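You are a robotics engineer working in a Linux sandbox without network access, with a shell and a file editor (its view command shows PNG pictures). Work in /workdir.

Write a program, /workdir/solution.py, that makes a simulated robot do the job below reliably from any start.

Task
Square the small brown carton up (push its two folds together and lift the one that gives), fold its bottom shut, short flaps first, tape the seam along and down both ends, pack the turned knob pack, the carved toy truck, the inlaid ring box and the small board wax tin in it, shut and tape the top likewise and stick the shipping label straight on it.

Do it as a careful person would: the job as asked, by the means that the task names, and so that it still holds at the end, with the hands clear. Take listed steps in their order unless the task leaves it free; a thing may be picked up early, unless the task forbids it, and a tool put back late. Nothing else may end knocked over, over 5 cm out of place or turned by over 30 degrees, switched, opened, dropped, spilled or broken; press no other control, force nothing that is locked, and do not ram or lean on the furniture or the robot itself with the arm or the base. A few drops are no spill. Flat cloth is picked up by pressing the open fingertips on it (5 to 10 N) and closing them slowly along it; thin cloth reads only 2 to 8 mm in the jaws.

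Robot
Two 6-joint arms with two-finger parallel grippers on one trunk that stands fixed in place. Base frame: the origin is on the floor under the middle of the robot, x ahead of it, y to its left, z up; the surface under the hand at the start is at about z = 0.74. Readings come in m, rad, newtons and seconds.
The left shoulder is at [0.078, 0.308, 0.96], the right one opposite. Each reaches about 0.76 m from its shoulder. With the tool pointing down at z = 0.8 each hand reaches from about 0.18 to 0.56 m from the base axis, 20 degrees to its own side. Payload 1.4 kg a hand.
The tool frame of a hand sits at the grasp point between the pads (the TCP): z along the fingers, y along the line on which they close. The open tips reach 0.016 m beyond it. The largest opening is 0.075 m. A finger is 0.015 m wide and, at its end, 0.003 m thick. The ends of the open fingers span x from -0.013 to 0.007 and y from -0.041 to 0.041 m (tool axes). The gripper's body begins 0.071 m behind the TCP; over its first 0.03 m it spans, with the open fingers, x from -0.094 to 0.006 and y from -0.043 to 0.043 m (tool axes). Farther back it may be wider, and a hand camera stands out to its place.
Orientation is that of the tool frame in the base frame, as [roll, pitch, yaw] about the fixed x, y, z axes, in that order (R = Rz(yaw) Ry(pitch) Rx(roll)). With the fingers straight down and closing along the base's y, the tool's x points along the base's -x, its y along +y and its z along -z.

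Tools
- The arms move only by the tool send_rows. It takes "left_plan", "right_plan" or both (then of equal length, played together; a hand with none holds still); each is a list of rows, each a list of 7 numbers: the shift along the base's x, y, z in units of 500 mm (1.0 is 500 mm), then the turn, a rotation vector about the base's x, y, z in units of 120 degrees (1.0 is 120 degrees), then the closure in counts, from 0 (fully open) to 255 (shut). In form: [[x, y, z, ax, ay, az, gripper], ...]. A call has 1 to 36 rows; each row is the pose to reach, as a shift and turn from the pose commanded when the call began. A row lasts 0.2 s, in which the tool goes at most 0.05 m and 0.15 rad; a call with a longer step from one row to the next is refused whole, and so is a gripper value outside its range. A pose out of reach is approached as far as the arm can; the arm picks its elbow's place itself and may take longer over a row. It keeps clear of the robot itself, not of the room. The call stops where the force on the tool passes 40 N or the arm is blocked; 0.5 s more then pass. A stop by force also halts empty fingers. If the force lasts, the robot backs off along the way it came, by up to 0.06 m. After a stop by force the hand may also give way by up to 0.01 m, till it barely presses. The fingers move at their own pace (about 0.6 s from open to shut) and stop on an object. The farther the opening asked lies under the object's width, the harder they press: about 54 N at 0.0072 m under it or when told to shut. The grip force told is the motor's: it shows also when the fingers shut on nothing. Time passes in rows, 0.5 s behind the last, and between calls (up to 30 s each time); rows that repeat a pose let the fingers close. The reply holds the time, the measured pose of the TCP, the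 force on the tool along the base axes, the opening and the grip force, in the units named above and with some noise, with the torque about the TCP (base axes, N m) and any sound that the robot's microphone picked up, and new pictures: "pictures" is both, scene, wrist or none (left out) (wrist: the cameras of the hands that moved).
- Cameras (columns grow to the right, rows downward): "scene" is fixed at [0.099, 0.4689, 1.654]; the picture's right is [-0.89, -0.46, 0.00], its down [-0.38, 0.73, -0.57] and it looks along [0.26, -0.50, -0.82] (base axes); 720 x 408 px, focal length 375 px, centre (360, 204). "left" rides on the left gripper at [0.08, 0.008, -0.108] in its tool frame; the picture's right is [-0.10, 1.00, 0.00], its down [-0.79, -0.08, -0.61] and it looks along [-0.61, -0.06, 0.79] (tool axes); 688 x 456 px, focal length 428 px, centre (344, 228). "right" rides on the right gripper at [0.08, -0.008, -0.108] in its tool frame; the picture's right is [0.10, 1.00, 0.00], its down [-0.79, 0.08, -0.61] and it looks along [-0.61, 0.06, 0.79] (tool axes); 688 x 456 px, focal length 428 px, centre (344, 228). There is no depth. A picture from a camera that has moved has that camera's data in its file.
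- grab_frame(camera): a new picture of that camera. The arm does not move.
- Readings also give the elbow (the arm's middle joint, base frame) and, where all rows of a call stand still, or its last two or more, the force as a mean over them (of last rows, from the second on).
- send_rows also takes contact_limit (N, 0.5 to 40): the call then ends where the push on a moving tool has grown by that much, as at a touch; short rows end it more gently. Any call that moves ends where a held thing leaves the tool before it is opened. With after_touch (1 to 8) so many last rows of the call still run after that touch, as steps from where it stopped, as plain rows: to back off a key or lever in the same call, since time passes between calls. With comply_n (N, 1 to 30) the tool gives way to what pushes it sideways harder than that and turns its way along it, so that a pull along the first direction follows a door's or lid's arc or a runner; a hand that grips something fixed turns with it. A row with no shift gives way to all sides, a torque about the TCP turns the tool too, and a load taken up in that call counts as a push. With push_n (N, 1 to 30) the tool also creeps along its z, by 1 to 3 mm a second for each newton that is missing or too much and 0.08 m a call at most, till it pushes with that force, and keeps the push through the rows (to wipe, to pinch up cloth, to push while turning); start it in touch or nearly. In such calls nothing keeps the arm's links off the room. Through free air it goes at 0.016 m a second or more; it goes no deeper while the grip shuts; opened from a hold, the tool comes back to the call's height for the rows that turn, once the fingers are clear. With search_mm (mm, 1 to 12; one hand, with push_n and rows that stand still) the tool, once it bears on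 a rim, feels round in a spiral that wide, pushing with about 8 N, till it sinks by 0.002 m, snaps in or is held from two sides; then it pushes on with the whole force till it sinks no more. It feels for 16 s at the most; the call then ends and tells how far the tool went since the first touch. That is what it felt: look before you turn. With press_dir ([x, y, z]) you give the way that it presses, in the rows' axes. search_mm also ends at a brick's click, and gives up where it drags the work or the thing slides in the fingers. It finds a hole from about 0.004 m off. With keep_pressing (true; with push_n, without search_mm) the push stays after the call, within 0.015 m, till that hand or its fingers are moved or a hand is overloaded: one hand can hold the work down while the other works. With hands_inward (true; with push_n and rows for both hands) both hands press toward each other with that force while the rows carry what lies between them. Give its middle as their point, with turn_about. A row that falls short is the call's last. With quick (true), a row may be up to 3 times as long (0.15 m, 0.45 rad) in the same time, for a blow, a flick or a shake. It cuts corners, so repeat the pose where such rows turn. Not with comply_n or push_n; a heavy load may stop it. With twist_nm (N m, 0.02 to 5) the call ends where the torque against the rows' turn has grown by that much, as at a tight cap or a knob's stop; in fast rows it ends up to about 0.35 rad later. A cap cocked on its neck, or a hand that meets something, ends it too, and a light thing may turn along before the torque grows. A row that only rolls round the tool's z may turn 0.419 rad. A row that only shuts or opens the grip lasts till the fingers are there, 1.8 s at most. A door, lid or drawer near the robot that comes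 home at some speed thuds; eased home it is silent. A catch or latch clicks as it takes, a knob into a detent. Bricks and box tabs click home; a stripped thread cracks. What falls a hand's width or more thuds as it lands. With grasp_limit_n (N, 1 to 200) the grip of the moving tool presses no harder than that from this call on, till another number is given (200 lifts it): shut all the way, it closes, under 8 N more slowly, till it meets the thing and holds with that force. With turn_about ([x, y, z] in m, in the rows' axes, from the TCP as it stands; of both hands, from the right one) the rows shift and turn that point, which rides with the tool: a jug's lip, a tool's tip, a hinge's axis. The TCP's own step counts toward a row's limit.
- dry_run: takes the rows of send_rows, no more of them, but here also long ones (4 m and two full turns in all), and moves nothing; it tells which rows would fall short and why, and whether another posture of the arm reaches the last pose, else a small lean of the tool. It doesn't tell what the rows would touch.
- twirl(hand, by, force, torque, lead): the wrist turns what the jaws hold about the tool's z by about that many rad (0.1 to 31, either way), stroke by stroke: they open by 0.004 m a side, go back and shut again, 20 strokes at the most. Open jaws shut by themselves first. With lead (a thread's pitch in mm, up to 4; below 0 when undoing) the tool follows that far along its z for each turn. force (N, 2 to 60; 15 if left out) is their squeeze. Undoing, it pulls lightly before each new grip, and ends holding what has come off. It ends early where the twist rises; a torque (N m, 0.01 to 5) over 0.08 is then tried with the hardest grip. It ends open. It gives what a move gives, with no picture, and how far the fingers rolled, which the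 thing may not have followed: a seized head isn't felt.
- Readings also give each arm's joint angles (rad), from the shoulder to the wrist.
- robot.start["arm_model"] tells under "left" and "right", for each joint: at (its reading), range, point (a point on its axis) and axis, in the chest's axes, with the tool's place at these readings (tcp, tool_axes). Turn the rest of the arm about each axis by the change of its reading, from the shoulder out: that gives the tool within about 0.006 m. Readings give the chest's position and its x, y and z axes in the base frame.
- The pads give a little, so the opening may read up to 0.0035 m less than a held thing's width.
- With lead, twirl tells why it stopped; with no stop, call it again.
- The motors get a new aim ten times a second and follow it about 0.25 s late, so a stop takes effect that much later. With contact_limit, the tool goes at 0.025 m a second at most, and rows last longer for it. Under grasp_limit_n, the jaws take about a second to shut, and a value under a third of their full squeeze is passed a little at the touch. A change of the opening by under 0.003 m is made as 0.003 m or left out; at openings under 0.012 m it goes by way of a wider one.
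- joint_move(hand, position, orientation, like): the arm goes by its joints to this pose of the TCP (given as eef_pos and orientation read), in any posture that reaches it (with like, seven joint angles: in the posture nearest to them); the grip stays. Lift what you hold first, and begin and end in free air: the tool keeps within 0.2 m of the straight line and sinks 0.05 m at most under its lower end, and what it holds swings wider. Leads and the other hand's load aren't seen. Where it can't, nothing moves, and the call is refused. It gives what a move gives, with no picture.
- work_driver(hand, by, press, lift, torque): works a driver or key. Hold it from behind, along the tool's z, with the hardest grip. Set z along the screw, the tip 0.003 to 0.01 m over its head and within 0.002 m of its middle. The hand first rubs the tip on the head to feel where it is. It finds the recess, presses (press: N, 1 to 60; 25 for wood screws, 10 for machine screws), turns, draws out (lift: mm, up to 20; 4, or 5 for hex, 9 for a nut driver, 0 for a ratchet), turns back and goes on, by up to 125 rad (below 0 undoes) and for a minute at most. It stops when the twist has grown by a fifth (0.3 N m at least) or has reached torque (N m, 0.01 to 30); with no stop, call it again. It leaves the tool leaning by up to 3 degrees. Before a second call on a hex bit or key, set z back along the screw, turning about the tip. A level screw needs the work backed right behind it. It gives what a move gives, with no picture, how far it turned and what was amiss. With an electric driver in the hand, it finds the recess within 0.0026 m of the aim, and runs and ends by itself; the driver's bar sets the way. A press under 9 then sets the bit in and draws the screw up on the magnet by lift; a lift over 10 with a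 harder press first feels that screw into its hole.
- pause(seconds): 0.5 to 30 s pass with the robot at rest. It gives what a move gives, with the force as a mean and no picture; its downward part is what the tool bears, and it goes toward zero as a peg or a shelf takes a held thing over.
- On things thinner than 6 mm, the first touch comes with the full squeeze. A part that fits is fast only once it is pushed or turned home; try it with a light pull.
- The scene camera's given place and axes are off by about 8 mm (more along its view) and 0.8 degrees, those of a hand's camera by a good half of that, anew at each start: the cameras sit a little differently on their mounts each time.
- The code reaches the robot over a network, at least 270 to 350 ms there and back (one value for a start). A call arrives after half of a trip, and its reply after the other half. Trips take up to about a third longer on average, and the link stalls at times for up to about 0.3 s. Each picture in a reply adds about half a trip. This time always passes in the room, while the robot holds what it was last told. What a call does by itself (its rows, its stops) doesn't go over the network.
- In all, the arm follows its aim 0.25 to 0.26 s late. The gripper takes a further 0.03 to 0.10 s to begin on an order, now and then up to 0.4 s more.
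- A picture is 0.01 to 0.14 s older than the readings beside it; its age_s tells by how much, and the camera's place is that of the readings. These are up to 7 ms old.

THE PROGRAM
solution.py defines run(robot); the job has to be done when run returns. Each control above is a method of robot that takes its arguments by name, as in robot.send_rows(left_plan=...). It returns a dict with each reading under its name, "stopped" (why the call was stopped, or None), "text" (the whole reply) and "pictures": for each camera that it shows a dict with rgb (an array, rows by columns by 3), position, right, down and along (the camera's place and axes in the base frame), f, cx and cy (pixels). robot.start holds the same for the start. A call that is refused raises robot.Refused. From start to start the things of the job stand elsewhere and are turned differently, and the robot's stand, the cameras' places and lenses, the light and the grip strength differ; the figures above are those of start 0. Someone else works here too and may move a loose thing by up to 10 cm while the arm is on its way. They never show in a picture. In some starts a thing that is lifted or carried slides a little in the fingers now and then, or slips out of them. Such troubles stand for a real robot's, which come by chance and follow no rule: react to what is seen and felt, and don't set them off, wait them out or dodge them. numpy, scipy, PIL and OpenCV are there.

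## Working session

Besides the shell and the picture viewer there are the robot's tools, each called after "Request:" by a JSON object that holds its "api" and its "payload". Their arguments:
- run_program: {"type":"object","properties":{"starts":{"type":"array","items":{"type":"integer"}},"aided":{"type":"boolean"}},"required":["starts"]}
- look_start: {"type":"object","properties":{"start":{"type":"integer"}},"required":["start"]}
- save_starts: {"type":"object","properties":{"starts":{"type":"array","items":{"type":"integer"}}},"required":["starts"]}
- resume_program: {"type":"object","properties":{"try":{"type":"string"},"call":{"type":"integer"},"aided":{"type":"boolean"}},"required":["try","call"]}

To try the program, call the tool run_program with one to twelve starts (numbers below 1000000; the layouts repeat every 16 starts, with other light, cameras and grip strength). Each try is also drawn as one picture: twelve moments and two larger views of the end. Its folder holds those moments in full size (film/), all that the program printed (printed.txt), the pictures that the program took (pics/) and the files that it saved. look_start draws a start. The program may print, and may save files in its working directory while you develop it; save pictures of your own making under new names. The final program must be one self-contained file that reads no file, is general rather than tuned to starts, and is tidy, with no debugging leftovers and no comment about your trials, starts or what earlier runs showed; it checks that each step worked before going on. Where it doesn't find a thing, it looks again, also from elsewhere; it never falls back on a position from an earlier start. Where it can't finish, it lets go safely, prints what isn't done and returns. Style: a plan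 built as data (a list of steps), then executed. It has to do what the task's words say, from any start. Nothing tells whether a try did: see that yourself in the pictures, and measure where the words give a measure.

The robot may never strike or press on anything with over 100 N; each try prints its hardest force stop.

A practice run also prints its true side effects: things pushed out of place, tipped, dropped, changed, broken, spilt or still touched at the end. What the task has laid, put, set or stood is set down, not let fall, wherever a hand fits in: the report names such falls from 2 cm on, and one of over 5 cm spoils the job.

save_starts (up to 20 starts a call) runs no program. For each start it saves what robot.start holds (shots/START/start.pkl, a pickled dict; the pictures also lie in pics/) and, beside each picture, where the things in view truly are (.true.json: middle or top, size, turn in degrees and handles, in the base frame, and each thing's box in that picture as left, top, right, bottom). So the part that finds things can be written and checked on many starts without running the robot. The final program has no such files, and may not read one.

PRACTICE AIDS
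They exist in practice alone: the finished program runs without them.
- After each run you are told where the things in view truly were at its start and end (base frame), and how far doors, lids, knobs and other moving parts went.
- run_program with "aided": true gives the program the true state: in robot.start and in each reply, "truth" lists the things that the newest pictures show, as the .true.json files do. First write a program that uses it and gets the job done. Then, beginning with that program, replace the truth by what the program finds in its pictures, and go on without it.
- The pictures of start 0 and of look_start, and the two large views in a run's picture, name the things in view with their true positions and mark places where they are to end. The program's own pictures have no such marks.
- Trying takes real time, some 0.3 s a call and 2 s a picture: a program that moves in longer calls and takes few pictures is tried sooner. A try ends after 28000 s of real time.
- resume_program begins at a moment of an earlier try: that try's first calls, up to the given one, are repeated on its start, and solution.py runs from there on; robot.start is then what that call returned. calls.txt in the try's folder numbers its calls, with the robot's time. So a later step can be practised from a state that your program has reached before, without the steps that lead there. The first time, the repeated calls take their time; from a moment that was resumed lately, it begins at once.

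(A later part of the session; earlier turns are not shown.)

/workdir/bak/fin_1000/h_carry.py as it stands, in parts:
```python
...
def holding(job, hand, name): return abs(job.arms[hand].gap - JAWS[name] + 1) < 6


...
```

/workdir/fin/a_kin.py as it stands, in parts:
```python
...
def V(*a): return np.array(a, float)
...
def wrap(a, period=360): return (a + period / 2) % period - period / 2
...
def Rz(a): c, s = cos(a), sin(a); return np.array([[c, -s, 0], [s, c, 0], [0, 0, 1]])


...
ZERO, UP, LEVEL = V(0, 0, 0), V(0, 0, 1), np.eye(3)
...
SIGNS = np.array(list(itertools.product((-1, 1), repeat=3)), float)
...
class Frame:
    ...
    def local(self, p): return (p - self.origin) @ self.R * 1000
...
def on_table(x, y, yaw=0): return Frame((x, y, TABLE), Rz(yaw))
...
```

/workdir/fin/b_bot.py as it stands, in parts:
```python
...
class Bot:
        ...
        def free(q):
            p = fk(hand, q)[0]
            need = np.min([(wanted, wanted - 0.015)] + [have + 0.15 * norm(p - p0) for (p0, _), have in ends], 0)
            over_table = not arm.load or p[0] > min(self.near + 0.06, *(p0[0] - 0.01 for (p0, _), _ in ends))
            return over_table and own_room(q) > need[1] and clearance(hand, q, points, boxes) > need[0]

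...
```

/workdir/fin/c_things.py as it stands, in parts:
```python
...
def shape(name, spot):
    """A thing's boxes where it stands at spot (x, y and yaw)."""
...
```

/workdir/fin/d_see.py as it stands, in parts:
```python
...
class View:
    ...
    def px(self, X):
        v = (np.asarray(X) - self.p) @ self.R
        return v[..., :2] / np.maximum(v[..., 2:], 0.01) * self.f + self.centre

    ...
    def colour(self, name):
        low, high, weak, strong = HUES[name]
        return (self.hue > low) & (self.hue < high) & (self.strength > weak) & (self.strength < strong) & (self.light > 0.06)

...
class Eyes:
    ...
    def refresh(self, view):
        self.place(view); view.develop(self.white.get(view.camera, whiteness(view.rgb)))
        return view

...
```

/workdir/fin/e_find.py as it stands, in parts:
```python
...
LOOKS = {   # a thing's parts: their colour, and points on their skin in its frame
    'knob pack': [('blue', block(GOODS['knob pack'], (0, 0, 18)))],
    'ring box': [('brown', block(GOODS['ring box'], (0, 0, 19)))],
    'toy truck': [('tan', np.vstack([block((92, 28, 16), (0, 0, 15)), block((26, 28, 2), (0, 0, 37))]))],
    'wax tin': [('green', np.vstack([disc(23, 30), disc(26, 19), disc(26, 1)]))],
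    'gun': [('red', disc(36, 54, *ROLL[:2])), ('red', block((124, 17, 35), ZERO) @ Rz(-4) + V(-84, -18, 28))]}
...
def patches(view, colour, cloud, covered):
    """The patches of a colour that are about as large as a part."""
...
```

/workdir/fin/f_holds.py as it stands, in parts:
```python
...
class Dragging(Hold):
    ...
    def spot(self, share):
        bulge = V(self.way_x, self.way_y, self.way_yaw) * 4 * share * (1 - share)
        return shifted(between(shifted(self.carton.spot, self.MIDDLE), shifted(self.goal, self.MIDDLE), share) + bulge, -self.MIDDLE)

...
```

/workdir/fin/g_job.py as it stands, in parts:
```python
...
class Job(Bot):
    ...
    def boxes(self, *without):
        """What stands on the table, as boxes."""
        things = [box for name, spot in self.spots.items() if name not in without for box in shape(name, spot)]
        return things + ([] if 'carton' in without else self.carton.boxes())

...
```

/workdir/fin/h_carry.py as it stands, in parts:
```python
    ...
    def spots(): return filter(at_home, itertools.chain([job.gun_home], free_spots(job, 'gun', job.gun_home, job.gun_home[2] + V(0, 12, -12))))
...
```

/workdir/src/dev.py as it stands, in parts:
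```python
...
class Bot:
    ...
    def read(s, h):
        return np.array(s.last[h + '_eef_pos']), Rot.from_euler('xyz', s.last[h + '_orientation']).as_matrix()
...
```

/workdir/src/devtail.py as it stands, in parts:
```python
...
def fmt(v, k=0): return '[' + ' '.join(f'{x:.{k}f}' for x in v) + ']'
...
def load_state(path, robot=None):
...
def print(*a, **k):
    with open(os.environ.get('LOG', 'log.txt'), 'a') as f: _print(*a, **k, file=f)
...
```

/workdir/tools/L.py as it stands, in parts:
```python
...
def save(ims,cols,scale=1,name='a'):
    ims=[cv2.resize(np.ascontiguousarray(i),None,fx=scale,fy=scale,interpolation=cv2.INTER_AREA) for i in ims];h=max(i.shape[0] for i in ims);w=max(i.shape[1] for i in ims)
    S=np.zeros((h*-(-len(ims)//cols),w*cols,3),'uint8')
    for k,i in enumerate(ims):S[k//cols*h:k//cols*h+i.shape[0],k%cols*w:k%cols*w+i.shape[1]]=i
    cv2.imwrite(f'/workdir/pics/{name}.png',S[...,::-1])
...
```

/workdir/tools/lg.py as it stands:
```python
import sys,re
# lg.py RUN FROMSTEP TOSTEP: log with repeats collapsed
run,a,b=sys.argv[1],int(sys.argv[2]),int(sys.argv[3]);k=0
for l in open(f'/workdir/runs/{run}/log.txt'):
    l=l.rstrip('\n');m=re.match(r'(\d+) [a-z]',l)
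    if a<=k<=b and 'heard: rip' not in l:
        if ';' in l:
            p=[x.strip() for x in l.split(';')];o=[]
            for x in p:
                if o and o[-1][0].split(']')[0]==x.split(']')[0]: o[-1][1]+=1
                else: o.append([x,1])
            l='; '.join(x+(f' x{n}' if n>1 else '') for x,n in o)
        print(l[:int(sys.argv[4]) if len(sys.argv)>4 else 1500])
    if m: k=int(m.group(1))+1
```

```bash
cd /workdir && python3 tools/lg.py 099_start31 6 6 200 | head -60; cat > /tmp/w4.py <<'E'
exec(open('/workdir/tools/L.py').read())
for k in (6,7,8):
    job=load_state(f'/workdir/runs/099_start31/s{k}.pkl');print(k,job.spots['gun'],job.T['red tape gun'])
E
python3 /tmp/w4.py
```

```text
  gun #359 0.0 r0[501 -532 0][381 -552 50]
#363 r[337 -321 71] F[-0 -0 -0] g55 
#364 r[339 -320 54] F[-0 -0 -0] g55 
#365 r[337 -322 27] F[-0 -0 -1] g55 
#366 r[337 -321 26] F[-0 -0 -0] g22 
#367 r[336 -321 79] F[0 -0 0] g22 
#369 r[335 -427 41] F[-0 0 -1] g22 
#370 r[331 -423 19] F[0 0 -1] g22 
#371 r[336 -422 20] F[-0 -0 -0] g22 
#372 r[334 -426 27] F[1 -0 -1] g22 
#373 r[334 -425 26] F[0 0 -0] g55 
#374 r[332 -425 85] F[-0 0 2] g55 
#377 r[330 -410 71] F[0 0 -1] g55 
#378 r[330 -409 52] F[-0 0 0] g55 
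#379 r[329 -409 52] F[0 0 -0] g55 
#380 r[330 -401 26] F[0 0 -0] g55 
#381 r[328 -401 24] F[-0 -0 0] g22 
#382 r[330 -399 78] F[-0 -0 0] g22 
  Taping 83 40.49 -63 29 -36 52 -44 31 -61 | 0.5
#386 r[158 19 329] F[0 1 1] g22 
#387 r[158 19 330] F[0 1 1] g22 
#388 l[-67 -2 181] F[1 0 -15] g40 bb=90 fb=90 lb=91 lW=87 rb=94 c[362 -135 866]-43/90
#392 r[123 -2 164] F[-4 -1 2] g22 
#393 r[123 -2 169] F[-4 -1 1] g22 
#394 r[119 0 177] F[-4 -0 0] g22 
#398 l[-66 -1 203] F[-0 0 1] g40 
#399 l[-40 53 179] F[0 -0 -16] bb=90 fb=90 ft=2 lb=91 lW=88 rb=94 c[362 -136 866]-43/90
#404 r[-120 3 129] F[6 0 -1] g22  heard: snap
#405 r[-140 -3 123] F[0 1 0] g22 l[-40 52 178] F[0 -0 -17] 
#406 l[-37 54 228] F[0 -0 -0] bb=90 fb=90 lb=91 lW=88 rb=94 c[363 -134 866]-42/90
#408 r[-142 -1 236] F[0 0 -0] g22 
#409 NOTE stopped in row 28 (right hand): the held thing left the tool; the commanded pose is now th []
  see #425 [409 -83 -44] 0.89 n5 sk88 [90 90 90 90] err[-6 -8 0]-2
  tape [0.67 0.66 0.67 0.69 0.71] bb=90 fb=90 lb=91 lW=88 rb=94 c[363 -134 866]-42/90
6 tape the bottom #425 cpu4 real1411 m268 bb=90 fb=90 lb=91 lW=88 rb=94 c[363 -134 866]-42/90
6 [ 0.501 -0.532  0.   ] {'name': 'red tape gun', 'centre': [0.52, -0.526, 0.769], 'size': [0.307, 0.125, 0.058], 'yaw': 1.0, 'tilt': 0, 'foot_top_z': [0.74, 0.798], 'handles': [[0.426, -0.544, 0.769]]}
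7 [  0.59244452  -0.4897933  116.0725816 ] {'name': 'red tape gun', 'centre': [0.609, -0.479, 0.769], 'size': [0.307, 0.125, 0.058], 'yaw': 118.0, 'tilt': 0, 'foot_top_z': [0.74, 0.798], 'handles': [[0.668, -0.553, 0.769]]}
8 [  0.59244452  -0.4897933  116.0725816 ] {'name': 'red tape gun', 'centre': [0.609, -0.479, 0.769], 'size': [0.307, 0.125, 0.058], 'yaw': 118.0, 'tilt': 0, 'foot_top_z': [0.74, 0.798], 'handles': [[0.668, -0.553, 0.769]]}
```

```bash
cd /workdir && cat > /tmp/w5.py <<'E'
exec(open('/workdir/tools/L.py').read())
N={'knob pack':'turned knob pack','toy truck':'carved toy truck','ring box':'inlaid ring box','wax tin':'small board wax tin'}
ims=[]
for s in (24,26,27,28,29,30,31,32,35,36,37,41):
    job=load_state(f'/workdir/runs/099_start{s}/s1.pkl');T=job.T
    e={n:(job.spots[n][:2]-T[N[n]]['centre'][:2])*1000 for n in N}
    g=np.mean([e[n] for n in N if n!='toy truck'],0);t=T[N['toy truck']]
    print(s,'gauge',fmt(g),*[n[:4]+fmt(e[n]-g) for n in N],'truck own',fmt(Rz(-t['yaw'])[:2,:2]@(e['toy truck']-g)),f"{wrap(job.spots['toy truck'][2]-t['yaw'],180):.0f}",t['size'])
    if s in(24,27,30,36):
        c=V(*t['centre']);vs=[v for v in job.views if v.camera!='scene' and 60<v.px(c)[0]<620 and 60<v.px(c)[1]<260];vs.sort(key=lambda v:norm(v.p-c))
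        for v in vs[:2]:
            x,y=v.px(c).astype(int);im=v.rgb.copy();at=on_table(*job.spots['toy truck'])
            cv2.polylines(im,[cv2.convexHull(v.px(at.origin+LOOKS['toy truck'][0][1]@at.R.T/1000).astype('int32'))],True,(255,0,255))
            ims.append(cv2.resize(im[max(y-80,0):y+80,max(x-90,0):x+90],None,fx=2,fy=2))
save(ims,4)
E
python3 /tmp/w5.py
```

```text
24 gauge [-11 3] knob[0 0] toy [-0 -3] ring[-1 1] wax [0 -1] truck own [3 1] 1 [0.092, 0.044, 0.038]
26 gauge [-10 -2] knob[0 -2] toy [0 1] ring[-0 0] wax [-0 1] truck own [-1 0] -1 [0.092, 0.044, 0.038]
27 gauge [5 9] knob[-1 -0] toy [-5 -1] ring[4 -2] wax [-4 3] truck own [-4 -2] 0 [0.092, 0.044, 0.038]
28 gauge [-8 -1] knob[1 -0] toy [0 0] ring[-0 0] wax [-1 0] truck own [0 0] -0 [0.092, 0.044, 0.038]
29 gauge [0 -8] knob[3 -7] toy [2 0] ring[-4 3] wax [1 4] truck own [-2 -1] -2 [0.092, 0.044, 0.038]
30 gauge [-9 -0] knob[-1 -4] toy [0 -2] ring[-1 2] wax [2 2] truck own [0 -2] 3 [0.092, 0.044, 0.038]
31 gauge [-7 -5] knob[1 -2] toy [0 1] ring[-0 1] wax [-1 1] truck own [1 -1] -1 [0.092, 0.044, 0.038]
32 gauge [1 4] knob[-1 2] toy [1 1] ring[1 -2] wax [-0 -0] truck own [0 -1] 2 [0.092, 0.044, 0.038]
35 gauge [2 -2] knob[-0 -1] toy [-0 -2] ring[0 -1] wax [-0 2] truck own [-1 -2] 1 [0.092, 0.044, 0.038]
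36 gauge [-0 1] knob[-1 1] toy [273 -731] ring[1 -1] wax [1 1] truck own [619 -476] -1 [0.092, 0.044, 0.038]
37 gauge [5 -1] knob[1 0] toy [2 0] ring[-1 -1] wax [0 1] truck own [-2 -0] 1 [0.092, 0.044, 0.038]
41 gauge [-20 12] knob[-3 -4] toy [4 -6] ring[4 0] wax [-1 3] truck own [7 -1] 2 [0.092, 0.044, 0.038]
```

View /workdir/pics/a.png

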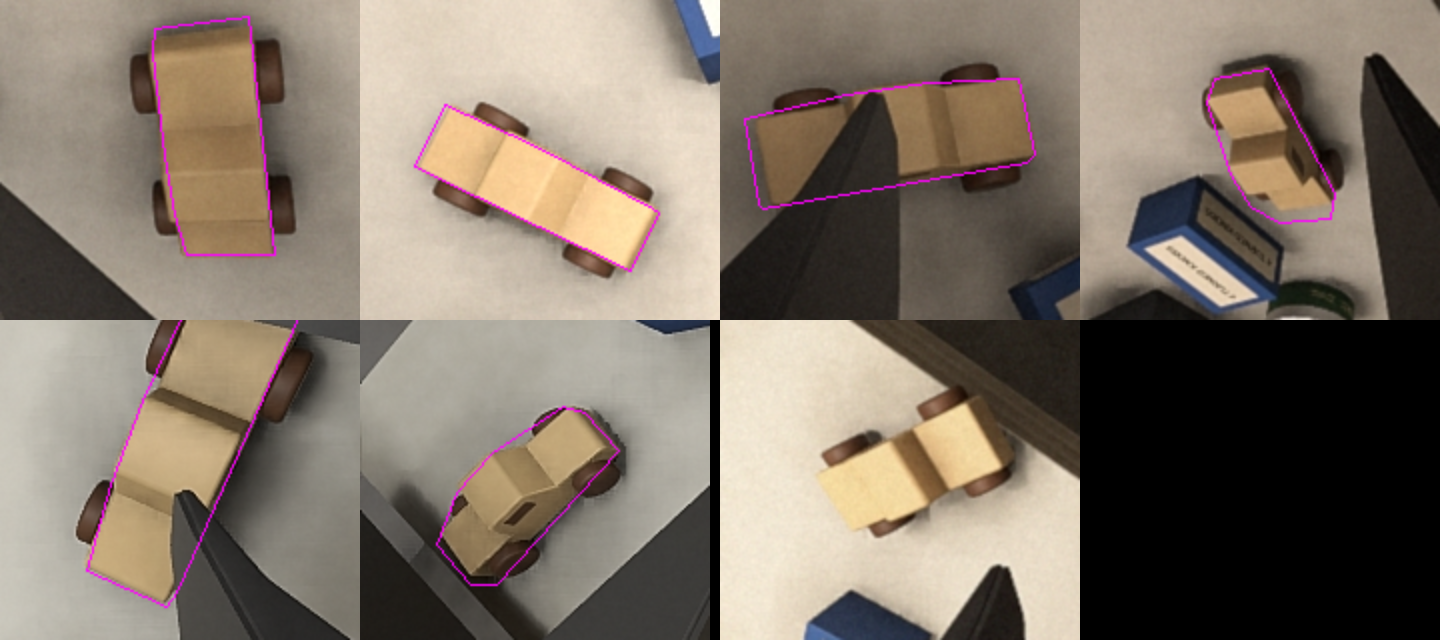

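```bash
cd /workdir && cat /tmp/v8.py; python3 /tmp/v8.py; cat > /tmp/w6.py <<'E'
exec(open('/workdir/tools/L.py').read())
for s in (24,26,27,28,30,32,36,37,41):
    last=None;o=f'{s}:'
    for k in (9,10,11,12,13):
        f=f'/workdir/runs/099_start{s}/s{k}.pkl'
        if not os.path.exists(f): continue
        job=load_state(f);T=job.T;c=T['carton']
        yaw=job.carton.spot[2]+wrap(c['yaw']-job.carton.spot[2],180)
        bw=T['carton back wall']['centre'];mid=(V(*c['centre'])+V(*bw))/2
        at=on_table(mid[0],mid[1],yaw)
        if last: o+=f"  {fmt(last.local(at.origin)[:2])}{yaw-last.spot()[2]:.0f}"
        last=at
    print(o, T['carton left wall']['now'], fmt([T[f'carton {n} top flap']['now'] for n in ('front','right','back','left')]))
E
python3 /tmp/w6.py
```

```text
exec(open('/workdir/tools/lays.py').read())
c=Carton((.42,-.10,-40),False,90,lower=[90]*4);B=c.boxes();at=c.frame;placed=[]
for n in GOODS:
    x,y,z=SLOTS[n][:3];o=n
    for up in (0,30,65,110,160,200):
        g={'toy truck':38}.get(n,JAWS[n]+10) if up<66 else JAWS[n]
        w=in_slot(c,n,g,up);P=w.p+hand_points(g/1000)@w.R.T
        wall=distance(P,B[::3]+B[1::3]).min();gd=distance(P,placed).min()
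        grip=Frame(held_at(n)/1000,tool(0,SLOTS[n][3]));S=w.p+grip.local(skin(shape(n,ZERO),.008)-UP*TABLE)/1000@w.R.T
        o+=f' | {up}: w{wall*1000:.0f} g{min(gd*1000,99):.0f} t{min(distance(S,placed+B[::3]+B[1::3]).min()*1000,99):.0f} q{w.solve("right")[1]:.2f}/{w.solve("left")[1]:.2f}'
    print(o);placed.append(at.box((x,y,7+z+GOODS[n][2]/2),GOODS[n]))
for a in (100,110,120,130,140,147): print(a,[round(distance(skin([b],.004),c.with_flaps([1,3],a).boxes()[1::3][1::2]).min()*1000) for b in placed],end='; ')
knob pack | 0: w11 g99 t28 q0.75/-0.45 | 30: w11 g99 t28 q0.72/-0.47 | 65: w11 g99 t28 q0.66/-0.51 | 110: w25 g99 t32 q0.57/-0.51 | 160: w39 g99 t37 q0.43/-0.54 | 200: w64 g99 t49 q0.25/-0.59
toy truck | 0: w10 g-0 t2 q0.43/-0.36 | 30: w10 g13 t9 q0.38/-0.38 | 65: w10 g47 t23 q0.27/-0.42 | 110: w26 g92 t36 q0.28/-0.45 | 160: w55 g99 t50 q0.27/-0.51 | 200: w71 g99 t51 q0.25/-0.57
ring box | 0: w8 g12 t1 q0.64/-0.42 | 30: w8 g37 t23 q0.60/-0.44 | 65: w8 g66 t32 q0.54/-0.48 | 110: w29 g99 t34 q0.48/-0.50 | 160: w41 g99 t37 q0.37/-0.54 | 200: w63 g99 t50 q0.25/-0.59
wax tin | 0: w7 g6 t2 q0.77/0.11 | 30: w7 g19 t2 q0.74/0.09 | 65: w9 g39 t15 q0.69/0.06 | 110: w16 g67 t15 q0.64/-0.02 | 160: w30 g99 t15 q0.55/-0.13 | 200: w57 g99 t34 q0.45/-0.23
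100 [45, 43, 10, 51]; 110 [32, 30, 10, 38]; 120 [20, 18, 15, 26]; 130 [10, 8, 22, 16]; 140 [9, 4, 31, 6]; 147 [16, 11, 38, 2]; 24:  [0 0]-0  [-4 8]-4  [0 0]-0  [6 1]-1 87.5 [0 -1 0 1]
26:  [0 0]0  [-3 4]-3  [0 0]0  [7 2]-1 87.8 [-0 -2 1 0]
27:  [0 0]-0  [0 0]0  [0 0]0  [1 -0]-0 89.9 [-4 -1 1 -0]
28:  [0 0]0  [-3 5]-3  [0 0]0  [3 2]0 89.0 [0 -2 1 1]
30:  [0 0]0  [-3 5]-2  [0 0]0  [0 0]0 90.0 [-0 -1 1 -0]
32:  [0 0]0  [-3 6]-3  [0 0]0  [1 -1]0 87.4 [-0 -2 1 0]
36:  [0 -0]0 87.9 [-1 -0 0 1]
37:  [0 0]0  [-3 7]-3 87.4 [-6 -0 1 6]
41:  [0 0]0  [-1 2]-1  [0 -2]1  [8 3]-3 87.4 [1 -1 0 0]
```

```bash
cd /workdir && cat > /tmp/w7.py <<'E'
exec(open('/workdir/tools/L.py').read())
job=load_state(f'/workdir/runs/099_start36/s1.pkl');print(job.spots['toy truck'],job.spots['gun'])
views=[job.eyes.refresh(v) for v in job.views]
c=V(*job.T['carved toy truck']['centre']);ims=[]
cov=[c_+(SIGNS*(h+0.004))@A.T for c_,A,h in job.boxes('toy truck','gun','feeder','knob pack','wax tin','ring box')]
for v in views:
    P=patches(v,'tan',LOOKS['toy truck'][0][1],cov)
    x,y=v.px(c+UP*0.015).astype(int)
    inside=0<x<v.rgb.shape[1] and 0<y<v.rgb.shape[0] and not v.hidden[y,x]
    print(v.camera,[(fmt(p.at[:2]*1000),round(p.size,2),p.free.sum()) for p in P], inside and (v.rgb[y,x],round(float(v.hue[y,x])),round(float(v.strength[y,x]),2)))
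    if inside or P:
        im=v.rgb.copy();im[v.colour('tan')&~v.hidden&(np.indices(im.shape[:2]).sum(0)%3==0)]=(255,0,255);ims.append(im)
save(ims[:12],4,0.55)
E
python3 /tmp/w7.py
```

```text
[  0.64765967  -0.64768553 -33.47667374] [  0.604203    -0.65824573 -12.98217686]
scene [('[370 84]', np.float64(1.02), np.int64(18)), ('[635 -609]', np.float64(0.47), np.int64(18))] (array([233, 200, 149], dtype=uint8), 59, 0.21)
right [('[310 -625]', np.float64(0.93), np.int64(18)), ('[318 -567]', np.float64(0.85), np.int64(18))] False
right [] False
right [('[305 -135]', np.float64(1.33), np.int64(11))] False
right [] False
right [] False
right [('[628 -623]', np.float64(0.71), np.int64(14))] False
right [] False
left [] (array([246, 220, 164], dtype=uint8), 78, 0.17)
left [('[635 -613]', np.float64(0.97), np.int64(18))] False
left [('[360 99]', np.float64(0.7), np.int64(9))] (array([224, 185, 135], dtype=uint8), 58, 0.22)
left [] False
left [] False
left [('[622 -604]', np.float64(0.72), np.int64(18))] False
left [] False
```

View /workdir/pics/a.png

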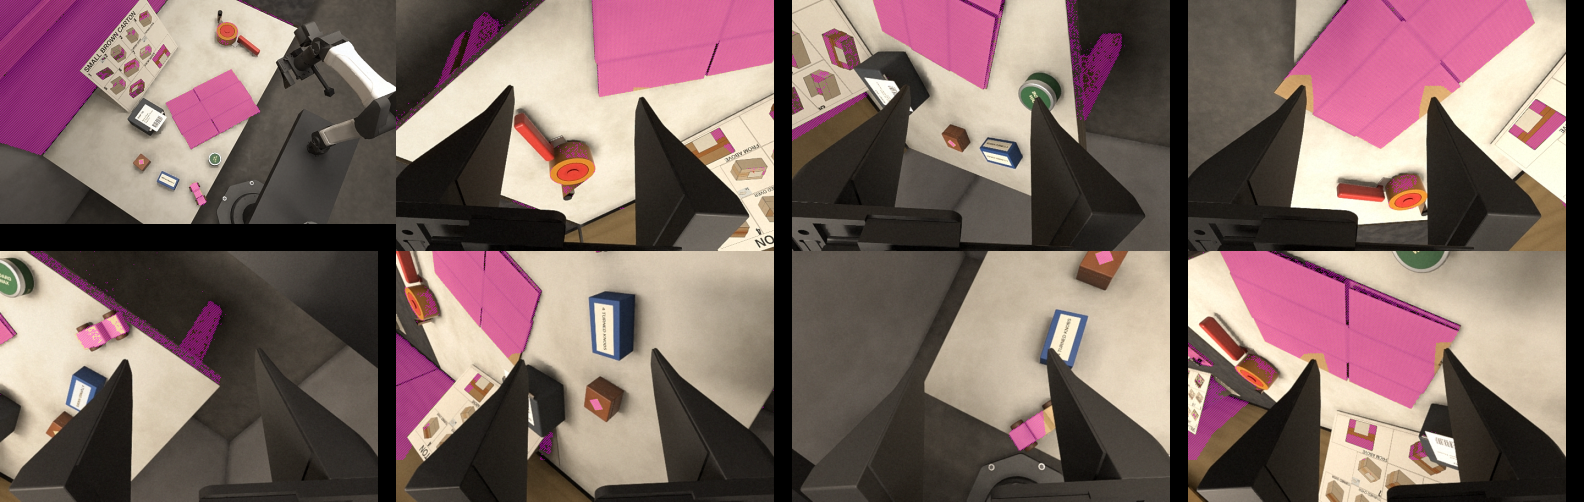

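```bash
cd /workdir && for s in 26 27 28 30 32; do echo "== $s"; python3 tools/lg.py 099_start$s 9 12 200 | grep -v '^#' | grep -v see; done; cat > /tmp/w8.py <<'E'
exec(open('/workdir/tools/L.py').read())
for s in (24,26,27,28,30,32,41):
    job=load_state(f'/workdir/runs/099_start{s}/s13.pkl');print(s,{h:v[0] for h,v in job.holding.items()},[v.camera for v in job.views])
E
python3 /tmp/w8.py
```

```text
== 26
  knob #405 1.1 l40[521 172 125][281 72 90]
  knob pack miss [1 1 3]
9 pack the knob pack #444 cpu6 real1642 m262 
  toy  #444 0.5 r30[340 191 -114][321 -248 -90]
  toy truck miss [1 0 28]
  toy truck miss [2 7 10]
10 pack the toy truck #489 cpu3 real1744 m262 
  ring #489 1.3 l20[421 168 -182][281 92 -150]
  ring box miss [1 2 4]
11 pack the ring box #527 cpu8 real1821 m262 
  wax  #527 0.5 l0[422 332 133][301 132 -180]
  wax tin miss [5 3 13]
  wax tin miss [2 1 4]
12 pack the wax tin #569 cpu6 real1897 m262 
== 27
  knob #346 1.2 l0[459 123 -176][249 80 -120]
  knob pack miss [1 -0 -1]
9 pack the knob pack #386 cpu5 real1519 m268 
  toy  #386 0.6 l30[394 204 -9][269 80 -90]
  toy truck miss [1 2 23]
  toy truck miss [0 1 23]
  toy truck miss [1 2 23]
  toy truck miss [1 1 22]
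10 pack the toy truck #438 cpu3 real1679 m268 
  ring #438 0.8 l30[369 100 -172][269 120 150]
  ring box miss [-0 1 1]
11 pack the ring box #473 cpu5 real1762 m268 
  wax  #473 0.3 l20[551 140 -196][289 120 -180]
  wax tin miss [2 0 3]
12 pack the wax tin #508 cpu3 real1828 m268 
== 28
  knob #384 0.5 l10[505 282 -69][233 120 -180]
  knob pack miss [0 2 2]
9 pack the knob pack #420 cpu3 real1484 m268 
  toy  #420 0.4 l10[275 238 55][253 80 -90]
  toy  #430 0.4 l10[274 238 55][253 80 -90]
  toy  #432 0.4 l10[286 163 56][253 80 -90]
  toy truck miss [2 2 7]
10 pack the toy truck #468 cpu4 real1626 m268 
  ring #476 0.8 l40[339 76 -176][253 120 -180]
  ring #484 0.9 l40[340 78 -179][253 120 -180]
  ring box miss [2 1 2]
11 pack the ring box #520 cpu8 real1736 m268 
  wax  #520 0.2 l0[402 235 160][293 120 -180]
  wax tin miss [2 4 11]
12 pack the wax tin #556 cpu4 real1805 m268 
== 30
  knob #375 2.5 l20[343 353 -43][221 32 60]
  knob #383 2.5 l20[344 359 -42][221 32 60]
  knob #391 2.5 l20[345 432 -49][221 32 -120]
  knob pack miss [0 2 4]
9 pack the knob pack #425 cpu14 real1643 m274 
  toy  #425 2.8 l20[199 356 -184][261 232 -90]
  toy  #438 0.5 r30[261 232 -90][301 -228 -90]
  toy truck miss [3 4 8]
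10 pack the toy truck #470 cpu7 real1769 m274 
  ring #470 2.6 l10[350 179 -179][301 192 -120]
  ring #482 0.4 r30[301 192 -120][301 -228 -90]
  ring box miss [3 1 3]
11 pack the ring box #516 cpu11 real1883 m274 
  wax  #516 0.4 r20[258 123 58][301 -228 30]
  wax tin miss [1 1 2]
12 pack the wax tin #549 cpu4 real1944 m274 
== 32
  knob #339 5.2 l0[447 214 -172][417 160 -150]
  knob #353 3.1 r30[417 160 -150][337 -240 -90]
  knob pack miss [0 2 3]
9 pack the knob pack #387 cpu10 real1499 m279 
  toy  #387 5.4 l30[557 200 99][417 140 -180]
  toy  #402 1.1 l40[417 140 -180][317 -260 120]
  toy truck miss [1 -0 14]
  toy truck miss [3 6 10]
10 pack the toy truck #445 cpu9 real1698 m279 
  ring #445 3.5 l0[337 240 -101][277 220 -180]
  ring #457 0.7 r30[277 220 -180][337 -240 60]
  ring box miss [-0 1 1]
11 pack the ring box #492 cpu7 real1814 m279 
  wax tin miss [1 1 5]
12 pack the wax tin #512 cpu2 real1855 m279 
24 {'left': 'wax tin', 'right': 'wax tin'} ['right', 'right', 'scene']
26 {'left': 'wax tin', 'right': 'wax tin'} ['right', 'right', 'scene']
27 {'left': 'wax tin', 'right': 'wax tin'} ['right', 'right', 'scene']
28 {'right': 'wax tin', 'left': 'wax tin'} ['right', 'right', 'scene']
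30 {'right': 'wax tin', 'left': 'ring box'} ['right', 'right', 'scene']
32 {'left': 'ring box', 'right': 'wax tin'} ['right', 'right', 'scene']
41 {'right': 'wax tin', 'left': 'wax tin'} ['right', 'right', 'scene']
```

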